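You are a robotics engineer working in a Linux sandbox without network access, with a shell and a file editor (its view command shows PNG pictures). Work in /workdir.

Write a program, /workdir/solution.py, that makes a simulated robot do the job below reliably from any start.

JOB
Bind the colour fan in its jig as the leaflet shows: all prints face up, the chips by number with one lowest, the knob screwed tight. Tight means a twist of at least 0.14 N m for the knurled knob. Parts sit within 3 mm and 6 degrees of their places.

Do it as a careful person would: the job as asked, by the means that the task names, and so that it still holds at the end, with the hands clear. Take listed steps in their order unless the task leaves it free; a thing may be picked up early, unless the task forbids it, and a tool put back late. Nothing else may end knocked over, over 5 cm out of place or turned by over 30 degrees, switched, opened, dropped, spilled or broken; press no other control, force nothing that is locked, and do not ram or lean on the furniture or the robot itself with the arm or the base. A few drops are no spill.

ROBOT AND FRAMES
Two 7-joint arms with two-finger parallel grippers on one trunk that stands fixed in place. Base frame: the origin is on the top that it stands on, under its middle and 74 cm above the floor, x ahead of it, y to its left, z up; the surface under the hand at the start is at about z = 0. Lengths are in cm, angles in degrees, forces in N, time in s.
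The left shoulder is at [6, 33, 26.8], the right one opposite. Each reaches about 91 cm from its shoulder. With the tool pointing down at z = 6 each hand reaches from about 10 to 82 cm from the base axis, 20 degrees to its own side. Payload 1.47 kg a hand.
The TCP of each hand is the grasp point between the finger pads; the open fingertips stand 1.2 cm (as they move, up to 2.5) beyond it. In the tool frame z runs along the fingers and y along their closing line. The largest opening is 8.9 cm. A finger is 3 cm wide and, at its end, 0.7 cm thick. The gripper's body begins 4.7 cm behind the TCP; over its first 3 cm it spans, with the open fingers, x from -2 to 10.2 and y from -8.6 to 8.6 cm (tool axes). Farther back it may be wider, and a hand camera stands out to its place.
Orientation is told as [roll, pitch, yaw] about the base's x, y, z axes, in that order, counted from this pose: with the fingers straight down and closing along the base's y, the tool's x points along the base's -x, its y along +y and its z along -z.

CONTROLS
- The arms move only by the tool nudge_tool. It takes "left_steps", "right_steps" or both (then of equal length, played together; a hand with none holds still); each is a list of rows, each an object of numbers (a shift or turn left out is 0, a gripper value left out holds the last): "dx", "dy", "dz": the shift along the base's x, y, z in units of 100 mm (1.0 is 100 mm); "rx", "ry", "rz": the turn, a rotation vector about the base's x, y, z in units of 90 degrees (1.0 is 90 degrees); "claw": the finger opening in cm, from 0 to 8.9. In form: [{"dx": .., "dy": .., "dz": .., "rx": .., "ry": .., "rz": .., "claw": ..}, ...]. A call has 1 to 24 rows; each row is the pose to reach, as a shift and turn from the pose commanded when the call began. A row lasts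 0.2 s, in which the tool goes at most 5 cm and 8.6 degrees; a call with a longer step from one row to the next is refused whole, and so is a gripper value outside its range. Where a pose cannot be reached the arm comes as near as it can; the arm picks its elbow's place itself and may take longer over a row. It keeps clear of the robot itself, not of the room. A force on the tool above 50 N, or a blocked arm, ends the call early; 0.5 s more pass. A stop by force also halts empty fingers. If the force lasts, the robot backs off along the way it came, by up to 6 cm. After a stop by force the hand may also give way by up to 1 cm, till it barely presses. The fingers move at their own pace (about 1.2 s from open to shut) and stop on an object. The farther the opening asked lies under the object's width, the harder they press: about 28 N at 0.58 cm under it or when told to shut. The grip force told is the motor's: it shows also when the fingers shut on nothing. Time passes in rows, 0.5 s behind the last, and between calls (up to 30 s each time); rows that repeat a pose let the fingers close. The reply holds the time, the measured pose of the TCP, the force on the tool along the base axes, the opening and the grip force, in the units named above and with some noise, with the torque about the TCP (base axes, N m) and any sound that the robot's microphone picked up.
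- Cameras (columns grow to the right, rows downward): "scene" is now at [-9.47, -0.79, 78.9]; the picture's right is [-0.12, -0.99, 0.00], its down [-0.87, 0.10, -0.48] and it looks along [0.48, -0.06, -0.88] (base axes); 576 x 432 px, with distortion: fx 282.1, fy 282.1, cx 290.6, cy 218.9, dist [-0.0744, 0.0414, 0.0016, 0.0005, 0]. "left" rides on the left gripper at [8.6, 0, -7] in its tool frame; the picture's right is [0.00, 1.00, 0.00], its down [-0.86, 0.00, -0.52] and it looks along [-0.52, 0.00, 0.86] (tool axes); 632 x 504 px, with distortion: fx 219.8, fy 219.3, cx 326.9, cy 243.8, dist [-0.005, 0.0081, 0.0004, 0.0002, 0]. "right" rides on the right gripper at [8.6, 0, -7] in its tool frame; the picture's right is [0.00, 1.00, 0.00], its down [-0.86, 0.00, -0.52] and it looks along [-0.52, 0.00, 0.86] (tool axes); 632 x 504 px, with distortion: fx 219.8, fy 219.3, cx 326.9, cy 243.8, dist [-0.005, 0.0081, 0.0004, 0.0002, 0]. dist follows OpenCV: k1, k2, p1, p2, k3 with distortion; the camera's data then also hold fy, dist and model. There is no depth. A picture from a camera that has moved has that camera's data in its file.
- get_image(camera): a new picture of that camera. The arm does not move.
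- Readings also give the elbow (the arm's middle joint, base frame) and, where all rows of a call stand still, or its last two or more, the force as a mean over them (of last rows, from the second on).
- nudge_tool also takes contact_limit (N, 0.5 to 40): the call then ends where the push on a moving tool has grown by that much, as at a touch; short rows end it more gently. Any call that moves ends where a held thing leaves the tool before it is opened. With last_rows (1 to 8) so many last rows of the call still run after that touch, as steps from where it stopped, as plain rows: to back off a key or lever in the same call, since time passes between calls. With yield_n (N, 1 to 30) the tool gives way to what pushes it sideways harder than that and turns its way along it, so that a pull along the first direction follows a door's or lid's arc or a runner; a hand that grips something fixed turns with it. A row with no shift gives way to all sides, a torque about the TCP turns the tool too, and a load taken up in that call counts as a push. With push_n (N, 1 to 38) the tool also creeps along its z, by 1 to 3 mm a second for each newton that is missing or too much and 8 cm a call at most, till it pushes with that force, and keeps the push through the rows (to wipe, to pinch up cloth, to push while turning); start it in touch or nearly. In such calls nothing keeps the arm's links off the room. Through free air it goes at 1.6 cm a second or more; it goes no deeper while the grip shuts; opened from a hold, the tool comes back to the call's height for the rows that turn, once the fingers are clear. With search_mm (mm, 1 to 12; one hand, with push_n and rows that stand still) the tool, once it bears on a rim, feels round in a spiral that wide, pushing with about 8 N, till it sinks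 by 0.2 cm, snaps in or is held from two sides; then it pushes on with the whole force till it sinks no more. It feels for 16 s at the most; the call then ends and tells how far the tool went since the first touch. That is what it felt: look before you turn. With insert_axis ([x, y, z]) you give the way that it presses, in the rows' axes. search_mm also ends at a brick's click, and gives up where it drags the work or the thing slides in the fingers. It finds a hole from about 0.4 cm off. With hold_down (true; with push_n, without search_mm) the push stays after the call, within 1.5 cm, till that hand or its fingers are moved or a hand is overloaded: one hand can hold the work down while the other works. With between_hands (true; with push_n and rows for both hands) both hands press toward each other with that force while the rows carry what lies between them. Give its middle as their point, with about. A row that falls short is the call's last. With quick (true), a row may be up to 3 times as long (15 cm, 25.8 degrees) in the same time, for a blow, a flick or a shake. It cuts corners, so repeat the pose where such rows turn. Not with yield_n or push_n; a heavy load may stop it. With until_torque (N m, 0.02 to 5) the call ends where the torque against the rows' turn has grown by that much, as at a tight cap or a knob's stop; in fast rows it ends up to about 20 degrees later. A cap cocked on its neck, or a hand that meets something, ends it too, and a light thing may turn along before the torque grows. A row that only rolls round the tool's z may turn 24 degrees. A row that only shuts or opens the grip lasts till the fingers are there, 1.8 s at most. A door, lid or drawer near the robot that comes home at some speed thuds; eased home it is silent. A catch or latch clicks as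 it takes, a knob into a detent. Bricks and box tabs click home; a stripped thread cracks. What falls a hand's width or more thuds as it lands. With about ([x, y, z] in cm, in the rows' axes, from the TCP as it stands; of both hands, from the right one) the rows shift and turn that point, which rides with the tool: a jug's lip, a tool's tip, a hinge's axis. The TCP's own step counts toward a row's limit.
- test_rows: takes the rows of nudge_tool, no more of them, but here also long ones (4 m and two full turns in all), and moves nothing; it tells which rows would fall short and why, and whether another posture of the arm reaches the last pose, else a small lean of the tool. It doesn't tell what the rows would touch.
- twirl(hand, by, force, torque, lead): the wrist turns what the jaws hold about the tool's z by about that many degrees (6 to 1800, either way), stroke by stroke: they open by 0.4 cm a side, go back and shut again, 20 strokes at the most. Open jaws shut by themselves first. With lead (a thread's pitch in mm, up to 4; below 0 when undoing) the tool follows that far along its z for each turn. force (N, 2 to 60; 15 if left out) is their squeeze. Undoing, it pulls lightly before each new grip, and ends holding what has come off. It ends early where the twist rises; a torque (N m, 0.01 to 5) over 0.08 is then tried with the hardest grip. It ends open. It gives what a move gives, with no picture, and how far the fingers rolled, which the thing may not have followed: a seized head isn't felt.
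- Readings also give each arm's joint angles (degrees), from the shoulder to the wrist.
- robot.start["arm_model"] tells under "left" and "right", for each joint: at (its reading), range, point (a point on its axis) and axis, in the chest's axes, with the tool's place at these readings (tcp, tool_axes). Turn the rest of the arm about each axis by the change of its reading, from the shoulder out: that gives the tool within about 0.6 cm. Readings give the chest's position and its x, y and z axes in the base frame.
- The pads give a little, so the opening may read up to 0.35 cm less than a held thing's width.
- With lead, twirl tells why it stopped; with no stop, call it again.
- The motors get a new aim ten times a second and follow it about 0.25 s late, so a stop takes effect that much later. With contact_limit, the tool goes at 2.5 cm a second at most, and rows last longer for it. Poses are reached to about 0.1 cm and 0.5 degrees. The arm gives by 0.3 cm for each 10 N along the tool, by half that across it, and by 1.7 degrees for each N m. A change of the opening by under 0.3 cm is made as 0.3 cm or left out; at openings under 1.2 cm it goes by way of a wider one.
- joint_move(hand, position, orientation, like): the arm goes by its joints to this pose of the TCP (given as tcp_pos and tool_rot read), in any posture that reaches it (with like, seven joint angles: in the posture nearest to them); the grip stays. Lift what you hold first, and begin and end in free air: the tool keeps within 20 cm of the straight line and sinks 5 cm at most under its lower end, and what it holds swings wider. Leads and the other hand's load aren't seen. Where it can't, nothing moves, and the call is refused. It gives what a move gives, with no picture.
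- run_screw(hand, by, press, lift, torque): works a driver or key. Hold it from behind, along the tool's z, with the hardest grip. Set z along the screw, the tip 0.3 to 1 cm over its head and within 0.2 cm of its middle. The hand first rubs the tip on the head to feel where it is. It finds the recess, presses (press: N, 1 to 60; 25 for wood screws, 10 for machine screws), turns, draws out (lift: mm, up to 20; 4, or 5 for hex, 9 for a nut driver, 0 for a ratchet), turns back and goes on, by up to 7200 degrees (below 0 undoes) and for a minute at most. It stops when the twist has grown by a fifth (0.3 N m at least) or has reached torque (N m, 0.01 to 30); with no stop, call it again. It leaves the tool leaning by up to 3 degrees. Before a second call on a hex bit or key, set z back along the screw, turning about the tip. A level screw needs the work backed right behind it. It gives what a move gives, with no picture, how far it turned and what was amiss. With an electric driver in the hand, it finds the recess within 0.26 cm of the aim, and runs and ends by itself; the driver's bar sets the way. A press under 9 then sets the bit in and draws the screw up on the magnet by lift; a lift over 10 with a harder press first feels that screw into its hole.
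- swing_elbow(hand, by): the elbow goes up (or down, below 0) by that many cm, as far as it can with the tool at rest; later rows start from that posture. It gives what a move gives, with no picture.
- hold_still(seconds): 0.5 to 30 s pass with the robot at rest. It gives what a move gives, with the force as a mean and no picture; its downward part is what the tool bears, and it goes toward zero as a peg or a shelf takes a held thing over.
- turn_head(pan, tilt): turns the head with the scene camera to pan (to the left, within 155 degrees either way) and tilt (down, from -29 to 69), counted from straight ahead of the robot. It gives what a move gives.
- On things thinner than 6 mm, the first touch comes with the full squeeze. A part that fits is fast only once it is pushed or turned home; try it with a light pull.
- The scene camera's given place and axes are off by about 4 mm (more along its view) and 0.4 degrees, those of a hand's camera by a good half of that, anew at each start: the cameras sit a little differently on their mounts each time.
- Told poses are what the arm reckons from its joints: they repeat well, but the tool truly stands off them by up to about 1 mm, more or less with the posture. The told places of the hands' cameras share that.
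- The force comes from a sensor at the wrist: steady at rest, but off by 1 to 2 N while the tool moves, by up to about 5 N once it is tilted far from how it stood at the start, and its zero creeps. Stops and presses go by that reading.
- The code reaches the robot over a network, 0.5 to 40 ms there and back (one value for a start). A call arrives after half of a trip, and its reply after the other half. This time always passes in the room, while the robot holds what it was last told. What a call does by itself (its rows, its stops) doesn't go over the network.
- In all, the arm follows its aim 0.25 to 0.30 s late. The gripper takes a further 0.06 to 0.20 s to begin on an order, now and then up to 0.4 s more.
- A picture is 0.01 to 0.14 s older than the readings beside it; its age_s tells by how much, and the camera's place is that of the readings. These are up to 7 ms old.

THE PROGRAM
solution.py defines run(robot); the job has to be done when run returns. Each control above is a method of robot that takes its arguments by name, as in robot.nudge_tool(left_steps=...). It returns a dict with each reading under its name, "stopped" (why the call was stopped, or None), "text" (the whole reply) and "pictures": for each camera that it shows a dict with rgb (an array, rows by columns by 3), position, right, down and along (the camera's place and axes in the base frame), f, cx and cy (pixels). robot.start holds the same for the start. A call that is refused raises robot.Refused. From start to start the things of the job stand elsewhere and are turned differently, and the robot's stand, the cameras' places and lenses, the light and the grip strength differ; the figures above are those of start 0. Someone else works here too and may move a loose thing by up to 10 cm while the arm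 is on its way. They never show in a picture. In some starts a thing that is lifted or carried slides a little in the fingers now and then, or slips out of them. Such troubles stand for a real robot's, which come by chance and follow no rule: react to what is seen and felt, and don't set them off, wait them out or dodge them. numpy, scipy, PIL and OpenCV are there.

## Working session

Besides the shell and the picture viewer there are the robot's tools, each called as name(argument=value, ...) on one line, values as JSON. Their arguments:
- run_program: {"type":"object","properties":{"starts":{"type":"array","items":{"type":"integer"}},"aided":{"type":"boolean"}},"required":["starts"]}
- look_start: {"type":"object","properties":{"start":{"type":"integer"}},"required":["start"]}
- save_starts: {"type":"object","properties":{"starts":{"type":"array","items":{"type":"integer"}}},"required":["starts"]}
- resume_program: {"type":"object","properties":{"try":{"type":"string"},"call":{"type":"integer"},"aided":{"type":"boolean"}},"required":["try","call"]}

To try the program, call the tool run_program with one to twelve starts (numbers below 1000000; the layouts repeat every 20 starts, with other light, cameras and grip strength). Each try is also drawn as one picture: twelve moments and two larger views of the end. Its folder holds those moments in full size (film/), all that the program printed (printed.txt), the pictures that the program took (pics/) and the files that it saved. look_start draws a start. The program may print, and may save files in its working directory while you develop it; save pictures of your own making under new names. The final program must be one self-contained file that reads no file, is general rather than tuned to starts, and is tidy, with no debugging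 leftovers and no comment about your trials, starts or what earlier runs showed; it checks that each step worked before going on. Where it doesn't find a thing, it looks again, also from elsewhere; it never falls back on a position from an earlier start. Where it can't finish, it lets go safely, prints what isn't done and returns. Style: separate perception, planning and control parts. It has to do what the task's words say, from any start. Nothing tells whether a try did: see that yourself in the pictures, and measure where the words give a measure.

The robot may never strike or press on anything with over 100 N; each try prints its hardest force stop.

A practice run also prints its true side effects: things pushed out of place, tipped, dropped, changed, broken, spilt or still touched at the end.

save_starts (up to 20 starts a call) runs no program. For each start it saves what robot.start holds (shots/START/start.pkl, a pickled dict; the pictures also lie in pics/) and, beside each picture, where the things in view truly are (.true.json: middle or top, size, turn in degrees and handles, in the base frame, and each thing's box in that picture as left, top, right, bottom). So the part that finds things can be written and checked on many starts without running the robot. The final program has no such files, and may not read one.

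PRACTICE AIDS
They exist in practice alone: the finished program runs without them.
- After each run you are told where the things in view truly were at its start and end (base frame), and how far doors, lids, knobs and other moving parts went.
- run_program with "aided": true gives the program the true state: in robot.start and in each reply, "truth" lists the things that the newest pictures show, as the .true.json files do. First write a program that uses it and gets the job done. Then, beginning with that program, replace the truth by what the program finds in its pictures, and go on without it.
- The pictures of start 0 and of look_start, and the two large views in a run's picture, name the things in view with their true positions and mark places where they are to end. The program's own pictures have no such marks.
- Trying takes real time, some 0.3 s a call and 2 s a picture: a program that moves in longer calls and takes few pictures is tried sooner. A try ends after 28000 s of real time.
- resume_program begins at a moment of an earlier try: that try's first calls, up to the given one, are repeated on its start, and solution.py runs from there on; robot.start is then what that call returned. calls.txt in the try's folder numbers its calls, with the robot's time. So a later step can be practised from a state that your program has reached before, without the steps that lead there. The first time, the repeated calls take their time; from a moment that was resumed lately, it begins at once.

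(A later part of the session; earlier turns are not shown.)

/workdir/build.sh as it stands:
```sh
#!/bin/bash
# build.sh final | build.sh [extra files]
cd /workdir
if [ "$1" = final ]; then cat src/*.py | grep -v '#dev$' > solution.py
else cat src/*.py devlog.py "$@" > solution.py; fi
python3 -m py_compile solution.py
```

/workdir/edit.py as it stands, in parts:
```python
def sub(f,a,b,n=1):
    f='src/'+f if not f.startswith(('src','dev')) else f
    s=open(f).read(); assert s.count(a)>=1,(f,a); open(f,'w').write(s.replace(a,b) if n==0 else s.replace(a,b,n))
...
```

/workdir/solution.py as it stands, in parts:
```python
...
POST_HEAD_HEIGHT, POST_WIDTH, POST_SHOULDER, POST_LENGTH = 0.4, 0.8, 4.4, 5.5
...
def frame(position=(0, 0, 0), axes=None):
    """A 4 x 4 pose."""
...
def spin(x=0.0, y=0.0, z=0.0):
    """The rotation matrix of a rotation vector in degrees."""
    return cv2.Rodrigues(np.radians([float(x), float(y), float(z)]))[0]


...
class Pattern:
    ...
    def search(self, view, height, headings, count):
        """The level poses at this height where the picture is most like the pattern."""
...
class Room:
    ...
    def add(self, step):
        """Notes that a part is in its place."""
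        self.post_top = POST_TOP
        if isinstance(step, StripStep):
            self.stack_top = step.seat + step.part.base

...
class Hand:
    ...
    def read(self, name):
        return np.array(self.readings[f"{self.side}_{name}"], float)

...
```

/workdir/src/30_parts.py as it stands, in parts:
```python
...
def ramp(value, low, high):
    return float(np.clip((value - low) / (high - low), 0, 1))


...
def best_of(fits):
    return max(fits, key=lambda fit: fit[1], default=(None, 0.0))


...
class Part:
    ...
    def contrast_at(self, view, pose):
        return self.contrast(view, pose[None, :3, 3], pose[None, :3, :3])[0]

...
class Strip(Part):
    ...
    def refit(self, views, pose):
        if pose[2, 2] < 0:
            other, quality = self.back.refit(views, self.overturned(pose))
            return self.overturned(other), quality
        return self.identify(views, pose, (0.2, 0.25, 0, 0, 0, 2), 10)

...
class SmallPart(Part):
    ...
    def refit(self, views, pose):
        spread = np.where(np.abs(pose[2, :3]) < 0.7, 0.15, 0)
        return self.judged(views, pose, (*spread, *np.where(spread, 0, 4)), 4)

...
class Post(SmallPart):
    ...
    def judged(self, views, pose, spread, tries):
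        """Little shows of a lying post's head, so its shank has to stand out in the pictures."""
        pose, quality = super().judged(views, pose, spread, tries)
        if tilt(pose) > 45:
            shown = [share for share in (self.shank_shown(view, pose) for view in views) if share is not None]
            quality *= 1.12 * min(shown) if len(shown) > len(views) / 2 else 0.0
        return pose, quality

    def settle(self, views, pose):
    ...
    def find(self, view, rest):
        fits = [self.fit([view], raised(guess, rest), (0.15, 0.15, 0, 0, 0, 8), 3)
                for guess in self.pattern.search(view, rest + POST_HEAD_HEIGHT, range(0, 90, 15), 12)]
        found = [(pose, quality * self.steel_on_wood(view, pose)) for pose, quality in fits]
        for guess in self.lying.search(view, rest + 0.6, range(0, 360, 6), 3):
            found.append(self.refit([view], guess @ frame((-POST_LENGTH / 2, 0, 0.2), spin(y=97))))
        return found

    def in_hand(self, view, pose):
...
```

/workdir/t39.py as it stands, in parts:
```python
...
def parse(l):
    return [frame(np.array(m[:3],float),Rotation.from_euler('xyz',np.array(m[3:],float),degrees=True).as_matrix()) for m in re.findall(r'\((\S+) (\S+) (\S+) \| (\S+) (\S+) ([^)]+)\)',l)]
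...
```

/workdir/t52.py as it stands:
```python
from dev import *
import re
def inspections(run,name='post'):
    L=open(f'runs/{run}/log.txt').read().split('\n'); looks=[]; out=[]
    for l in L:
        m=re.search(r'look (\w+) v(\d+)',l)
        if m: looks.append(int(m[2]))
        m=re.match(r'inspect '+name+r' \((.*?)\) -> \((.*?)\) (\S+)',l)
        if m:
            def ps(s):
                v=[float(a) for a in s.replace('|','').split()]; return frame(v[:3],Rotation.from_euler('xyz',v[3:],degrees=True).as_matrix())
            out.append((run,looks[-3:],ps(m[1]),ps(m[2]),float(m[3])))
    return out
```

```bash
cd /workdir && sed -n 1,375p src/30_parts.py
```

```text
# =============================================================================
# Perception: the jig and the parts
# =============================================================================

def blueness(colours):
    """Low for wood, brass and yellow; about one for white and steel."""
    return (colours[..., 2] + 2.0) / (colours[..., 0] + 2.0)


def coolness(colours):
    """A shade that sets steel and grey paint off from wood, however they gleam."""
    return 250 * np.clip(blueness(colours), 0.55, 1.1)


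def wood_around(view, pose, radius):
    """Near one where a circle round a pose lies mostly on wood."""
    colours = view.colours(apply(pose, ring(radius)))
    red, green, blue = colours.T
    wooden = (red > green) & (green > blue) & (blueness(colours) > 0.25) & (blueness(colours) < 0.93)
    return ramp(wooden.sum() / max(len(wooden), 8), 0.4, 0.7)


def ring(radius, z=0.0, count=16):
    return Outline.arc(0, 0, z, radius, 0, count).points


def ramp(value, low, high):
    return float(np.clip((value - low) / (high - low), 0, 1))


def correlation(a, b):
    a, b = a - a.mean(), b - b.mean()
    return float((a * b).sum() / max(np.linalg.norm(a) * np.linalg.norm(b), 1e-6))


def best_of(fits):
    return max(fits, key=lambda fit: fit[1], default=(None, 0.0))


def snapped(height, rests, reach):
    """The height of a known surface if one is close, else the height as measured."""
    rest = min(rests, key=lambda rest: abs(rest - height))
    return rest if abs(rest - height) < reach else height


def hide_leaflet(view, pose):
    """Leaves the leaflet, with its drawings of the parts, out of a picture."""
    for y, z in product(range(-22, 26, 4), range(0, 32, 4)):
        view.cover(apply(pose, box((0,), (y, y + 4), (z, z + 4))))


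class Jig:
    """Pose: on the table under the middle of the plate, x toward the guides."""

    name = "jig"
    outline = (Outline.rectangle(-7.5, 7.5, -5.5, 5.5, PLATE_TOP, 1.0, (30, 22))
               + Outline.line((3.6, -2.65), (4.85, -2.65), GUIDE_TOP, 5.0, 4)
               + Outline.line((4.85, 2.65), (3.6, 2.65), GUIDE_TOP, 5.0, 4))
    bed = (Outline.line((-3.0, -1.21), (5.2, -1.21), BED_TOP, 1.0, 14)
           + Outline.line((5.2, 1.21), (-3.0, 1.21), BED_TOP, 1.0, 14)
           + Outline.line((-5.2, -1.32), (-3.4, -1.32), BED_TOP, 1.0, 6)
           + Outline.line((-3.4, 1.32), (-5.2, 1.32), BED_TOP, 1.0, 6))
    empty = (outline + bed + Outline.line((5.22, -1.1), (5.22, 1.1), BED_TOP, 1.0, 6)
             + Outline.line((-5.52, 1.2), (-5.52, -1.2), BED_TOP, 1.0, 6))
    mouth = bed + Outline.line((-3.37, 0.8), (-3.37, -0.8), BED_TOP, 0.5, 10)
    pattern = Pattern(17.5, 13.5, 0.4, WOOD, [(patch(-7.5, 7.5, -5.5, 5.5), PLATE_BLUE)], coolness)

    def guides_shown(self, view, pose):
        """Whether yellow stands where the guides should."""
        for side in (-1, 1):
            colours = view.colours(apply(pose, box((3.7, 4.2, 4.7), side * np.array([1.8, 2.3, 2.8]), (4, 5, 6))))
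            if ((blueness(colours) < 0.62) & (colours[:, 1] > 0.75 * colours[:, 0])).sum() < 4:
                return False
        return True

    def hide_guides(self, view, pose):
        """Leaves the guides of the full jig out of a picture. Seen across the stack, only a guide's top shows."""
        for side in (-1, 1):
            low = PLATE_TOP if apply(inverse(pose), view.eye)[1] * side > 1.85 else GUIDE_TOP - 0.55
            view.cover(apply(pose, box((3.6, 4.85), (1.85 * side, 2.65 * side), (low, GUIDE_TOP))))

    def fit(self, views, pose, doubt=0.3, tries=6):
        return fit_pose(views, self.outline, pose, (doubt, doubt, 0, 0, 0, 5 * doubt), tries=tries, enough=0.8)

    def calibrate(self, views, pose):
        """From views of the empty jig: the correction of the camera's pose, the jig's pose and the quality."""
        def predict(values, view):
            return self.empty.seen(view, pose @ level(*values[6:8], 0, values[8]), view.told @ offset(values[:6]))
        values = None
        for count in range(1, len(views) + 1):
            values, quality = fit_edges(views[:count], predict, (0.2,) * 3 + (0.3,) * 3 + (0.4, 0.4, 1.0),
                                        (9, 6, 4, 3, 2), values)
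        return offset(values[:6]), pose @ level(*values[6:8], 0, values[8]), quality

    def aim(self, view, pose):
        """The pose by the mouth of the pocket, in a picture that also shows the post over it."""
        return fit_pose([view], self.mouth, pose, (0.08, 0.08, 0, 0, 0, 0.2), (2.5, 2, 2))[0]

    def find(self, view):
        found = []
        for guess in self.pattern.search(view, PLATE_TOP, range(0, 180, 4), 4):
            for turn in (0, 180):
                pose, quality = self.fit([view], raised(guess, 0) @ level(0, 0, 0, turn))
                if self.guides_shown(view, pose):
                    found.append((pose, quality))
        return found

    def refind(self, views, pose):
        """The pose near a former one, or else anywhere in the pictures."""
        fits = [self.fit(views, pose)]
        if fits[0][1] < 0.75:
            fits += [self.fit(views, guess) for view in views for guess, _ in self.find(view)]
        return best_of(fits)


class Part:
    """A part that is found by its outline and told by its colour.

    A kind of part gives `bare`, points that show its own colour, and `beside`, groups of points just
    off its sides. `falls` lists how a dropped one may lie: its roll, and the scatter of its shifts and turns.
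    `base` is the height of its pose over its underside. From a quality of `likely` on, a fit is worth
    following up; from `sure` on it is acted on; from `clear` on, one picture shows that the part is seated.
    """

    sure, likely, clear = 0.65, 0.45, 0.55

    def strangeness(self, tones):
        """How far tones are from the part's own, with or without gleam, light and shade allowed for."""
        own = np.array(self.colour, float)
        gaps = tones[..., None, :] - tone([own, own - min(35, 0.3 * np.ptp(own))])
        light = gaps.mean(-1)
        hue = np.linalg.norm(gaps - light[..., None], axis=-1)
        return (hue + 0.4 * np.maximum(np.abs(light + 0.15) - 0.45, 0)).min(-1)

    def contrast(self, view, places, turns):
        """For many poses: how well a patch of the part's shape and colour stands out there."""
        pixels = view.project(places[:, None] + np.vstack([self.bare, *self.beside]) @ turns.transpose(0, 2, 1))
        tones, count = view.sample(pixels, view.tones), len(self.bare)
        own = tones[:, :count].mean(1)
        alike = np.where(view.shows(pixels), 1 / (1 + np.sum((tones - own[:, None]) ** 2, -1) / 0.05), 0.6)
        sides = 1.05 - alike[:, count:].reshape(len(own), len(self.beside), -1).mean(-1)
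        return alike[:, :count].mean(1) * sides.prod(1) ** 0.6 / (1 + (self.strangeness(own) / 0.25) ** 2)

    def contrast_at(self, view, pose):
        return self.contrast(view, pose[None, :3, 3], pose[None, :3, :3])[0]

    def sightings(self, views, pose, roll, scatter):
        """Rough poses around an expected one at which the part stands out in all pictures."""
        def poses(values):
            angles = values[:, 3:] + (roll, 0, heading(pose))
            return np.r_[pose[:2, 3], 2.2] + values[:, :3], Rotation.from_euler("xyz", angles, degrees=True).as_matrix()
        best = evolve(lambda values: sum(self.contrast(view, *poses(values)) for view in views), scatter, 6)
        return list(map(frame, *poses(np.array(best))))

    def survey(self, views, pose):
        """The pose by pictures from several sides, however the part lies near where it was expected."""
        fits = [self.settle(views, pose)]
        if fits[0][1] < 0.72:
            found = [guess for rest in self.rests for guess, quality in self.find(views[-1], rest)
                     if quality > self.likely]
            for roll, scatter in self.falls:
                found += self.sightings(views, pose, roll, scatter)
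            fits += [self.settle(views, guess) for guess in found]
        return best_of(fits)

    def bedded(self, views, pose, rests):
        """A nearly level pose made level, on the surface close beneath it."""
        if tilt(pose) > 10 or np.ptp(apply(pose, self.hull[self.hull[:, 2] < 0.01 - self.base])[:, 2]) > 0.45:
            return pose
        height = snapped(pose[2, 3] - self.base, rests, self.snap_within) + self.base
        return self.refit(views, level(*pose[:2, 3], height, heading(pose)))[0]


class Strip(Part):
    """A chip or a cover. Pose: in the middle of the printed face, x away from the hole."""

    CELL = 0.15
    rests = RAIL_TOP, RACK_TOP, TABLE_TOP
    sure, likely, clear = 0.6, 0.4, 0.7
    look_height, snap_within = 13.0, 0.16
    falls = [(0, (3.5, 3.5, 2.0, 40, 14, 45))]
    body = (Outline.line((-4.1, -1.8), (5.1, -1.8), 0, 0.24, 16) + Outline.line((5.1, 1.8), (-4.1, 1.8), 0, 0.24, 16)
            + Outline.line((5.5, -1.4), (5.5, 1.4), 0, 0.24, 8) + Outline.line((-5.5, 0.6), (-5.5, -0.6), 0, 0.24, 3)
            + Outline.arc(-4.1, 0.4, 0, 1.4, 0.24, 6, 90, 180) + Outline.arc(-4.1, -0.4, 0, 1.4, 0.24, 6, 180, 270)
            + Outline.arc(5.1, -1.4, 0, 0.4, 0.24, 2, 270, 360) + Outline.arc(5.1, 1.4, 0, 0.4, 0.24, 2, 0, 90)
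            + Outline.arc(STRIP_HOLE_X, 0, 0, HOLE_WIDTH / 2, 0.24, 12, 360, 0))
    inside = np.vstack([box((-4.2, -3, -1.5, 0, 1.5), (-1.3, 1.3), (0,)), box((-5, -2, 0.8), (0,), (0,))])
    beside = [*(box((-3.8, -2, -0.2, 1.6), (y,), (0,)) for y in (-2.35, 2.35)), box((-6.1, 6.1), (-0.6, 0.6), (0,))]

    def __init__(self, name, thickness, colour, layers=(), outline=body, ink=None, ink_corner=None):
        """`ink` is the print in cells, from `ink_corner` toward -x (rows) and -y (columns)."""
        def face(x, y):
            return patch(-4.1, 5.5, -1.8, 1.8)(x, y) | (np.hypot(x + 4.1, np.maximum(abs(y) - 0.4, 0)) < 1.4)
        self.name, self.base, self.ink, self.ink_corner = name, thickness, ink, ink_corner
        self.colour = np.array(colour, float)
        self.outline = outline.grown(EDGE_BLOOM)
        self.hull = box((-5.5, 5.5), (-1.8, 1.8), (-thickness, 0))
        self.bare = np.array([point for point in self.inside if not any(shape(*point[:2]) for shape, _ in layers)])
        self.pattern = Pattern(12.4, 5.0, 0.3, WOOD,
                               [(face, colour), (disc(HOLE_WIDTH, STRIP_HOLE_X), (60, 48, 36)), *layers])
        self.back = self if ink is None else Strip(name, thickness, colour)
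        self.rivals = []

    @classmethod
    def in_order(cls):
        """Back cover, chips 1 to 12 and title cover."""
        rows = [row.split() for row in NUMBERS.split("\n") if row]
        label, stripe = (2.1, 5.1, -1.5, 1.5), (-2.65, 4.95, 0.55, 1.45)
        chips = []
        for k, colour in enumerate(CHIP_COLOURS):
            cells = [[".+#".index(cell) / 2 for cell in row[k % 6]] for row in rows[k // 6 * 12:k // 6 * 12 + 12]]
            half = 0.45 if k < 9 else 0.75
            layers = [(patch(*label), PAPER), (patch(3.15, 4.9, -half, half), (105, 105, 105))]
            outline = cls.body if min(colour) > 200 else cls.body + Outline.rectangle(*label, 0, 0, (8, 8))
            chips.append(cls(f"chip {k + 1}", CHIP_THICKNESS, colour, layers, outline,
                             np.pad(cells, ((1, 0), (2, 2))), (5.025, 1.125)))
        for chip in chips:
            chip.rivals = chips
        title = cls("title cover", COVER_THICKNESS, CREAM, [(patch(*stripe), STRIPE_GREEN)],
                    cls.body + Outline.rectangle(*stripe, 0, 0, (10, 3)),
                    np.pad(np.ones((50, 6)), ((3, 2), (1, 4))), (5.3, 1.53))
        return [cls("back cover", COVER_THICKNESS, INK), *chips, title]

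    def overturned(self, pose):
        """The pose of the other face."""
        return pose @ frame((0, 0, -self.base), spin(x=180))

    def likeness(self, view, pose, play=0):
        """How well the face agrees with this strip's print, from 0 to 1."""
        if self.ink is None:
            return self.plainness(view, pose)
        xs, ys = (first - self.CELL * np.arange(-play, count + play)
                  for first, count in zip(self.ink_corner, self.ink.shape))
        face, seen = view.flatten(pose, xs, ys)
        if seen.mean() < 0.7:
            return 0.0
        corner, along, across = view.project(apply(pose, [(4, 0, 0), (4 + self.CELL, 0, 0), (4, self.CELL, 0)]))
        blur = [0.8 / max(np.linalg.norm(step - corner), 0.2) for step in (across, along)]
        ink = cv2.GaussianBlur(self.ink, (0, 0), sigmaX=blur[0], sigmaY=blur[1], borderType=cv2.BORDER_REPLICATE)
        windows = [np.s_[i:i + ink.shape[0], j:j + ink.shape[1]] for i, j in np.ndindex(2 * play + 1, 2 * play + 1)]
        lightness = face[..., 0] if self.rivals else 2 * face[..., 0] - 1.7 * face[..., 1]
        return max(0.0, *(correlation(ink[seen[w]], -lightness[w][seen[w]]) for w in windows))

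    def plainness(self, view, pose):
        """Near one for a face of the strip's colour without print."""
        face, seen = view.flatten(pose, np.arange(-3.0, 5.1, 0.15), np.arange(-1.3, 1.31, 0.15))
        if seen.mean() < 0.6:
            return 0.0
        tones = tone(face * WOOD[1] / view.brightness)
        printed = (tones - cv2.GaussianBlur(tones, (0, 0), 4))[seen].std()
        return ramp(printed, 0.13, 0.07) * ramp(np.percentile(self.strangeness(tones[seen]), 20), 0.4, 0.18)

    def colour_gap(self, view, pose):
        """How far a chip's colour, taken against its white label, is from this chip's; gleam and shade allowed for."""
        body = view.colours(apply(pose, self.bare))
        label = view.colours(apply(pose, box((3.4, 4.0, 4.6), (-1.2, 1.2), (0,))))
        if len(body) < 4 or len(label) < 2:
            return 0.0
        dullest = np.median(body[np.argsort(body.min(-1))[:4]], 0) / (np.median(label, 0) + 1)
        own = self.colour / PAPER
        return min(np.linalg.norm(own + gleam * (1 - own) - dullest / light) + 0.2 * gleam + 0.08 * abs(np.log(light))
                   for gleam, light in product((0, 0.15, 0.3, 0.45), np.geomspace(0.4, 1.8, 14)))

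    def fit(self, views, pose, spread, tries=1):
        """The quality is low if the last picture does not show the strip's print."""
        def judge(fitted):
            return ramp(self.likeness(views[-1], fitted), 0.2, 0.85)
        return fit_pose(views, self.outline, pose, spread, tries=tries, judge=judge)

    def identify(self, views, pose, spread, tries=1):
        """A fit that tries a plain face both ways round, and tells a chip from the others."""
        turns = (0, 180) if self.ink is None else (0,)
        pose, quality = best_of(self.fit(views, pose @ level(0, 0, 0, turn), spread, tries) for turn in turns)
        if self.rivals:
            scores = {chip: chip.likeness(views[-1], pose, 1) - 0.5 * chip.colour_gap(views[-1], pose)
                      for chip in self.rivals}
            quality *= ramp(scores[self] - max(scores.values()), -0.06, -0.01)
        return pose, quality

    def find(self, view, rest):
        return [self.identify([view], guess, (0.2, 0.15, 0, 0, 0, 2), 3)
                for guess in self.pattern.search(view, rest + self.base, range(0, 360, 5), 4)]

    def settle(self, views, pose):
        """Fits either face. A plain one has to stand out, as little else tells it from other things."""
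        if sum(view.facing(pose) for view in views) < 0:
            pose = self.overturned(pose)
        views = sorted((view for view in views if view.facing(pose) > 0.2), key=lambda view: view.facing(pose))
        if not views:
            return pose, 0.0
        spread = 0.3, 0.2, 0.25, 6, 3, 3
        fits = [self.identify(views, pose, spread, 6)] if self.ink is not None else []
        if best_of(fits)[1] < self.sure:
            plain, quality = self.back.identify(views, pose, spread, 6)
            quality *= ramp(max(self.contrast_at(view, plain) for view in views), 0.2, 0.5)
            if self.ink is None:
                return plain, quality
            fits += [(self.overturned(plain), quality ** 1.5), self.identify(views, plain, spread, 3)]
        return best_of(fits)

    def bedded(self, views, pose, rests):
        if pose[2, 2] < 0:
            return self.overturned(self.back.bedded(views, self.overturned(pose), rests))
        return super().bedded(views, pose, rests)

    def refit(self, views, pose):
        if pose[2, 2] < 0:
            other, quality = self.back.refit(views, self.overturned(pose))
            return self.overturned(other), quality
        return self.identify(views, pose, (0.2, 0.25, 0, 0, 0, 2), 10)

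    def in_hand(self, view, pose):
        fitted = self.fit([view], pose, (0.1, 0.04, 0.05, 0.5, 1, 0.4), 3)
        if fitted[1] < 0.8:
            return best_of([fitted, self.fit([view], pose, (0.6, 0.05, 0.3, 1, 6, 0.5), 24)])
        return fitted

    def seated(self, views, pose):
        return self.identify(views, pose, (0.08, 0.05, 0.08, 0.5, 1, 0.5), 4)


class SmallPart(Part):
    """A part whose outline alone might be taken for something else."""

    snap_within = 0.3

    def judged(self, views, pose, spread, tries):
        pose, quality = self.fit(views, pose, spread, tries)
        return pose, quality * max(self.likeness(view, pose) for view in views)

    def settle(self, views, pose):
        return self.judged(views, pose, (0.15, 0.15, 0.25, 4, 4, 6), 6)

    def refit(self, views, pose):
        spread = np.where(np.abs(pose[2, :3]) < 0.7, 0.15, 0)
        return self.judged(views, pose, (*spread, *np.where(spread, 0, 4)), 4)

    def seated(self, views, pose):
        return self.judged(views, pose, (0.08, 0.08, 0.05, 1, 1, 2), 3)


class Washer(SmallPart):
    """Pose: in the middle of the upper face."""

    name, colour, base = "washer", PAPER, WASHER_THICKNESS
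    rests = WASHER_REST, RACK_TOP, TABLE_TOP
    look_height = 8.0
    falls = [(0, (3.5, 3.5, 2.0, 20, 20, 1)), (70, (3.5, 3.5, 1.5, 15, 1, 120))]
    outline = (Outline.arc(0, 0, 0, WASHER_WIDTH / 2, WASHER_THICKNESS, 24)
               + Outline.arc(0, 0, 0, HOLE_WIDTH / 2, WASHER_THICKNESS, 12, 360, 0))
    hull = np.vstack([ring(WASHER_WIDTH / 2, z) for z in (-WASHER_THICKNESS, 0)])
    bare, beside = ring(0.78, count=8), [*np.split(ring(1.5, -0.2, 12), 3), ring(0.1, count=4)]
    pattern = Pattern(3.4, 3.4, 0.15, WOOD, [(disc(WASHER_WIDTH), PAPER), (disc(HOLE_WIDTH), WOOD)])

    def likeness(self, view, pose):
        """How clearly a white ring stands out from what is around it."""
        face, around = (view.colours(apply(pose, ring(radius))) for radius in (0.82, 1.5))
        if min(len(face), len(around)) < 8:
            return 0.0
        brighter = np.percentile(face.min(-1), 20) / np.percentile(around.min(-1), 65)
        return ramp(brighter, 1.0, 1.3) * ramp(np.median(face.min(-1) / face.max(-1)), 0.5, 0.7)

    def fit(self, views, pose, spread, tries=1):
        return fit_pose(views, self.outline, pose, np.r_[spread[:5], 0], (4, 3, 2, 2), tries)

    def find(self, view, rest):
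        fits = [self.judged([view], guess, (0.2, 0.2, 0, 0, 0, 0), 1)
                for guess in self.pattern.search(view, rest + WASHER_THICKNESS, [0], 6)]
        return [(pose, quality * wood_around(view, pose, 1.5)) for pose, quality in fits]

    def in_hand(self, view, pose):
        return self.fit([view], pose, (0.15, 0.03, 0.05, 0.5, 1, 2), 4)


class Post(SmallPart):
```

```bash
cd /workdir && cat edit.py && python3 - <<'E'
from edit import sub
sub('30_parts.py','''            quality *= 1.12 * min(shown) if len(shown) > len(views) / 2 else 0.0
''','''            quality *= 1.12 * min(shown) if len(shown) > len(views) / 2 else 0.0
            quality *= ramp(np.mean([self.contrast_at(view, pose) for view in views]), 0.08, 0.22)
''')
sub('30_parts.py','''        for guess in self.lying.search(view, rest + 0.6, range(0, 360, 6), 3):
            found.append(self.refit([view], guess @ frame((-POST_LENGTH / 2, 0, 0.2), spin(y=97))))
        return found
''','''        if best_of(found)[1] < self.sure:
            found += [self.refit([view], guess @ frame((-POST_LENGTH / 2, 0, 0.2), spin(y=97)))
                      for guess in self.lying.search(view, rest + 0.6, range(0, 360, 6), 3)]
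        return found
''')
E
cat t57.py | head -60; ./build.sh final && awk 'length>120' solution.py | head; python3 -m pyflakes solution.py 2>&1 | head; grep -n "log(\|#dev\|checkpoint" solution.py | head
```

```text
def sub(f,a,b,n=1):
    f='src/'+f if not f.startswith(('src','dev')) else f
    s=open(f).read(); assert s.count(a)>=1,(f,a); open(f,'w').write(s.replace(a,b) if n==0 else s.replace(a,b,n))
def cut(f,a,b,new):
    f='src/'+f if not f.startswith(('src','dev')) else f
    s=open(f).read(); i=s.index(a); j=s.index(b,i+1) if b else len(s); open(f,'w').write(s[:i]+new+s[j:])
from t52 import *
import re
from multiprocessing import Pool
C=pickle.load(open('/tmp/postcases.pkl','rb'))
C=[c for c in C if c[0]>='029' and (c[4]<0.74 or tilt(c[3])>20)]
C=[c for c in C if (c[0]=='043_start23' and c[1][0] in (28,31,54,60,104,111,87,90,73,48)) or c[0]=='032_start1']
def f(c):
    run,ns,guess,pose,q=c; vs=[rv(run,n) for n in ns]; m=re.findall(r'CALIB \w+ \(.*?\) \((\S+) (\S+) \S+ \| \S+ \S+ (\S+)\)',open(f'runs/{run}/log.txt').read())[-1]; [hide_leaflet(v,Room(level(float(m[0]),float(m[1]),0,float(m[2]))).leaflet) for v in vs]; post=Post(); t=time.time()
    p,qq=post.survey(vs,guess); v=vs[-1]; px,_,s=post.outline.seen(v,p)
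    return f'{run} {ns[0]} {P(p)} {qq:.2f} d {distance(p,guess):.0f} {np.array([post.contrast_at(v,p) for v in vs])} {[post.shank_shown(v,p) for v in vs]}', label(cv2.resize(draw(v,[px[np.isfinite(s)]],3,(40,40)),(170,170)),'%s %d %.2f'%(run[1:3]+run[9:],ns[0],qq))
if __name__=='__main__':
    R=Pool(os.cpu_count()).map(f,C,1); ims=[r[1] for r in R]
    for r in R: print(r[0])
    while len(ims)%9: ims.append(ims[0]*0)
    cv2.imwrite('/tmp/a.png',np.vstack([np.hstack(ims[i:i+9]) for i in range(0,len(ims),9)]))
python3.13: No module named pyflakes
190:    return np.log(np.asarray(colours, np.float32) + 15)
774:        return min(np.linalg.norm(own + gleam * (1 - own) - dullest / light) + 0.2 * gleam + 0.08 * abs(np.log(light))
1028:            hole, rim = (np.log(view.colours(apply(face, np.vstack([ring(radius) for radius in radii])))[:, 1] + 3)
```

```bash
cd /workdir && (time OMP_NUM_THREADS=1 python3 t57.py) 2>&1 | cut -c1-200; cat mk.py mkres.py res.py; cat chaos.py
```

```text
032_start1 19 (20.01 2.04 2.10 | 97.9 -17.5 95.8) 0.51 d 6 [0.32 0.32 0.23] [1.0, 1.0, 1.0]
043_start23 28 (33.28 -28.67 1.83 | 11.0 7.5 2.9) 0.50 d 8 [0.14 0.2  0.18] [1.0, 1.0, None]
043_start23 31 (25.36 -12.37 -0.77 | -9.7 -2.9 41.7) 0.44 d 18 [0.14 0.04 0.07] [0.0, None, 0.0]
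043_start23 48 (28.01 -13.27 2.76 | 92.0 63.4 -46.9) 0.77 d 10 [0.2  0.3  0.22] [1.0, 1.0, 1.0]
043_start23 54 (34.80 -9.43 2.33 | 94.0 45.4 -78.8) 0.53 d 6 [0.3 0.4 0.3] [1.0, 1.0, 1.0]
043_start23 60 (34.75 -10.29 1.83 | 89.2 20.9 -88.9) 0.53 d 17 [0.2  0.13 0.26] [1.0, None, 1.0]
043_start23 73 (43.84 3.94 0.90 | 93.8 -79.6 -6.3) 0.67 d 0 [0.21 0.21 0.49] [1.0, 1.0, 1.0]
043_start23 87 (41.12 4.99 1.29 | 101.2 -53.5 19.7) 0.55 d 3 [0.38 0.27 0.37] [1.0, 1.0, 1.0]
043_start23 90 (41.83 4.28 1.51 | 167.9 79.7 102.9) 0.62 d 13 [0.52 0.29 0.67] [1.0, 0.9644585251808167, 1.0]
043_start23 104 (34.04 -27.41 2.17 | 4.0 2.3 -91.8) 0.42 d 7 [0.12 0.5  0.24] [None, 1.0, 0.22963009774684906]
043_start23 111 (32.06 -27.61 1.82 | -14.7 8.3 -93.1) 0.45 d 8 [0.18 0.59 0.22] [1.0, 1.0, 0.0]

real	1m37.564s
user	2m54.918s
sys	0m2.768s
import pickle,subprocess
def mk(conf):
    L=[]
    for s,c in conf.items():
        d=pickle.load(open(f'shots/{s}/start.pkl','rb')); L.append((list(d['right_tcp_pos'])+list(d['left_tcp_pos']),c))
    open('cS.py','w').write(open('cR.py').read().replace("eval(open('/workdir/conf.txt').read()) if False else __CONF__",repr(L)))
    subprocess.run('./build.sh chaos.py cS.py',shell=True,check=True)
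import subprocess
def mkres(cases):
    open('cT.py','w').write(open('res.py').read().replace('__CASES__',repr(cases)))
    subprocess.run('./build.sh cT.py',shell=True,check=True)
# resumes by the clock: (clock, folder, done, start, guess in jig frame, steps)
CASES=__CASES__
_runR=run
def run(robot):
    c=min(CASES,key=lambda c:abs(c[0]-robot.start['clock']))
    resume_from(*c[1:4])
    g0=Job.guesses; first=[1]
    def guesses(self,part):
        if first:
            first.pop(); self.trail.append(self.room.jig@level(*c[4]))
        yield from g0(self,part)
    Job.guesses=guesses
    i0=Job.__init__
    def init(self,robot):
        i0(self,robot); self.steps=self.steps[:self.done+c[5]]
        self.busy=self.left if c[6]=='l' else self.right
    Job.__init__=init
    _runR(robot)
# ---- development only: makes parts drop ----
import json as _js
class CH:
    rng=None; plan={}; step=None; chance=1.0; kinds=('chip','cover'); dropped=set(); near=0.7
_seed=[0]
_init0=Job.__init__
def _init(self,robot):
    _init0(self,robot); CH.rng=np.random.default_rng(int(abs(self.right.pose[0,3]*1000+self.left.pose[1,3]*77))+_seed[0]); CH.job=self
Job.__init__=_init
_insert0=Job.insert
def _insert(self,step,hand):
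    name=step.part.name
    if name not in CH.dropped and any(k in name for k in CH.kinds) and CH.rng.random()<CH.chance:
        CH.dropped.add(name)
        goal=step.place(hand.jig,step.entry+0.6)@inverse(hand.held)
        way=self.way(step,hand,goal); poses=path_through(hand.pose,way,3.5,8.0)
        fine=path_through(way[0],way[1:3],0.25,8.0)
        d=np.array([np.hypot(*(p[:2,3]-goal[:2,3])) for p in fine])
        want=CH.rng.uniform(0.3,getattr(CH,"within",9)) if CH.rng.random()<CH.near else CH.rng.uniform(0,d.max())
        k=int(np.argmin(abs(d-want))); at=fine[k]
        side=hand.side; w=hand.opening
        poses=path_through(hand.pose,[way[0],*([way[1]] if d[k]<np.hypot(*(way[1][:2,3]-goal[:2,3])) else []),at],3.5,8.0)
        if len(poses)>23: hand.move(*poses[:-20],stride=9); poses=poses[-20:]
        st=hand.pose
        rows=[dict(zip(("dx","dy","dz","rx","ry","rz"),np.r_[(p[:3,3]-st[:3,3])/10,turn_between(st,p)/90].tolist())) for p in poses+poses[-1:]]
        rows[max(len(rows)-4,0)]['claw']=w+0.9
        hand.call('nudge_tool',**{side+'_steps':rows})
        log('CHAOS drop',name,inverse(hand.jig)@hand.pose@hand.held); CH.mark=_N[0]
        hand.call('nudge_tool',**{side+'_steps':[{'claw':max(w-0.5,0)},{}]})
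        raise Mishap('CHAOS')
    return _insert0(self,step,hand)
Job.insert=_insert
_TN=dict(zip([s.part.name for s in assembly_steps()],['binding post','back cover']+[c+' chip' for c in 'red orange yellow green teal blue purple pink brown grey silver white'.split()]+['title cover','nylon washer','knurled knob']))
_inspect0=Job.inspect
def _inspect(self,part,guess):
    r=_inspect0(self,part,guess)
    log('RESULT',part.name,inverse(self.room.jig)@r[0],r[1])
    return r
Job.inspect=_inspect
_install0=Job.install
def _install(self,step):
    n=_N[0]; t=self.readings['clock']
    import io,contextlib
    b=io.StringIO()
    try:
        with contextlib.redirect_stdout(b): _install0(self,step)
    finally:
        L=[l.split(': ')[1][:12] for l in b.getvalue().split('\n') if l]
        if len(L)>1 or _N[0]-n>60: print(step.part.name,_N[0]-n,'calls',*L,sep='|')
Job.install=_install
_prep0=Job.prepare
def _prep(self):
    _prep0(self)
    if getattr(CH,'upto',None): self.steps=self.steps[:CH.upto]
Job.prepare=_prep
```

View /tmp/a.png

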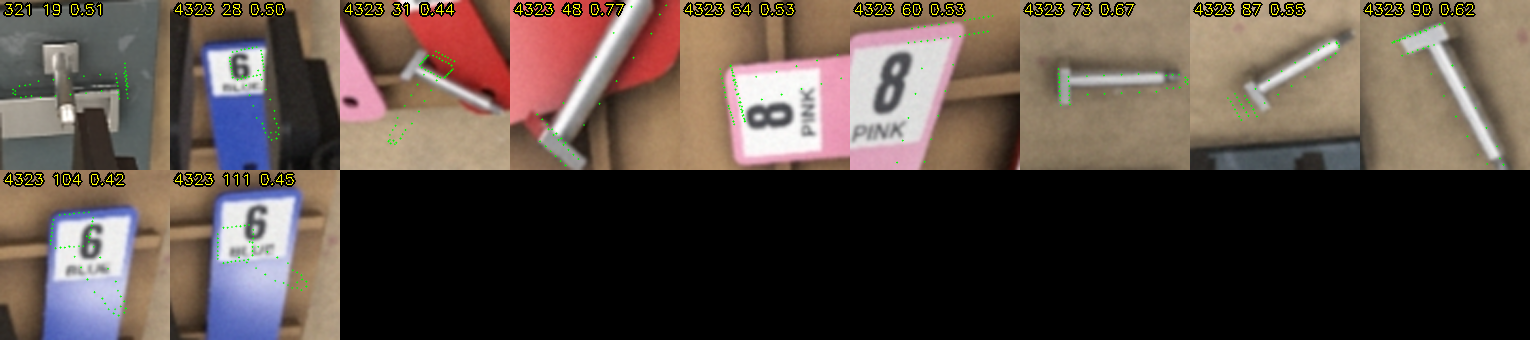

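```bash
cd /workdir && cp -r src src_bak37 && ./build.sh final && python3 - <<'E'
import ast,re,collections
s=open('solution.py').read(); t=ast.parse(s)
names=set()
for n in ast.walk(t):
    if isinstance(n,(ast.FunctionDef,ast.ClassDef)): names.add(n.name)
    if isinstance(n,ast.Name) and isinstance(n.ctx,ast.Store): names.add(n.id)
    if isinstance(n,ast.Attribute) and isinstance(n.ctx,ast.Store): names.add(n.attr)
    if isinstance(n,ast.arg): names.add(n.arg)
    if isinstance(n,ast.alias): names.add(n.asname or n.name)
words=collections.Counter(re.findall(r'\w+',s))
print([n for n in names if words[n]<2])
print(len(s.split('\n')), max(map(len,s.split('\n'))))
E
grep -n "open(\|imwrite\|pickle\|truth\|print(" solution.py
```

```text
['__add__']
2132 120
1894:                print(f"{step.part.name}: {mishap}")
2125:        print("The fan is bound and the knob is tight.")
2127:        print(f"Stopped: {trouble}. Not done: {', '.join(step.part.name for step in job.steps[job.done:])}.")
2131:        print(f"The hands could not be parked: {trouble}.")
```

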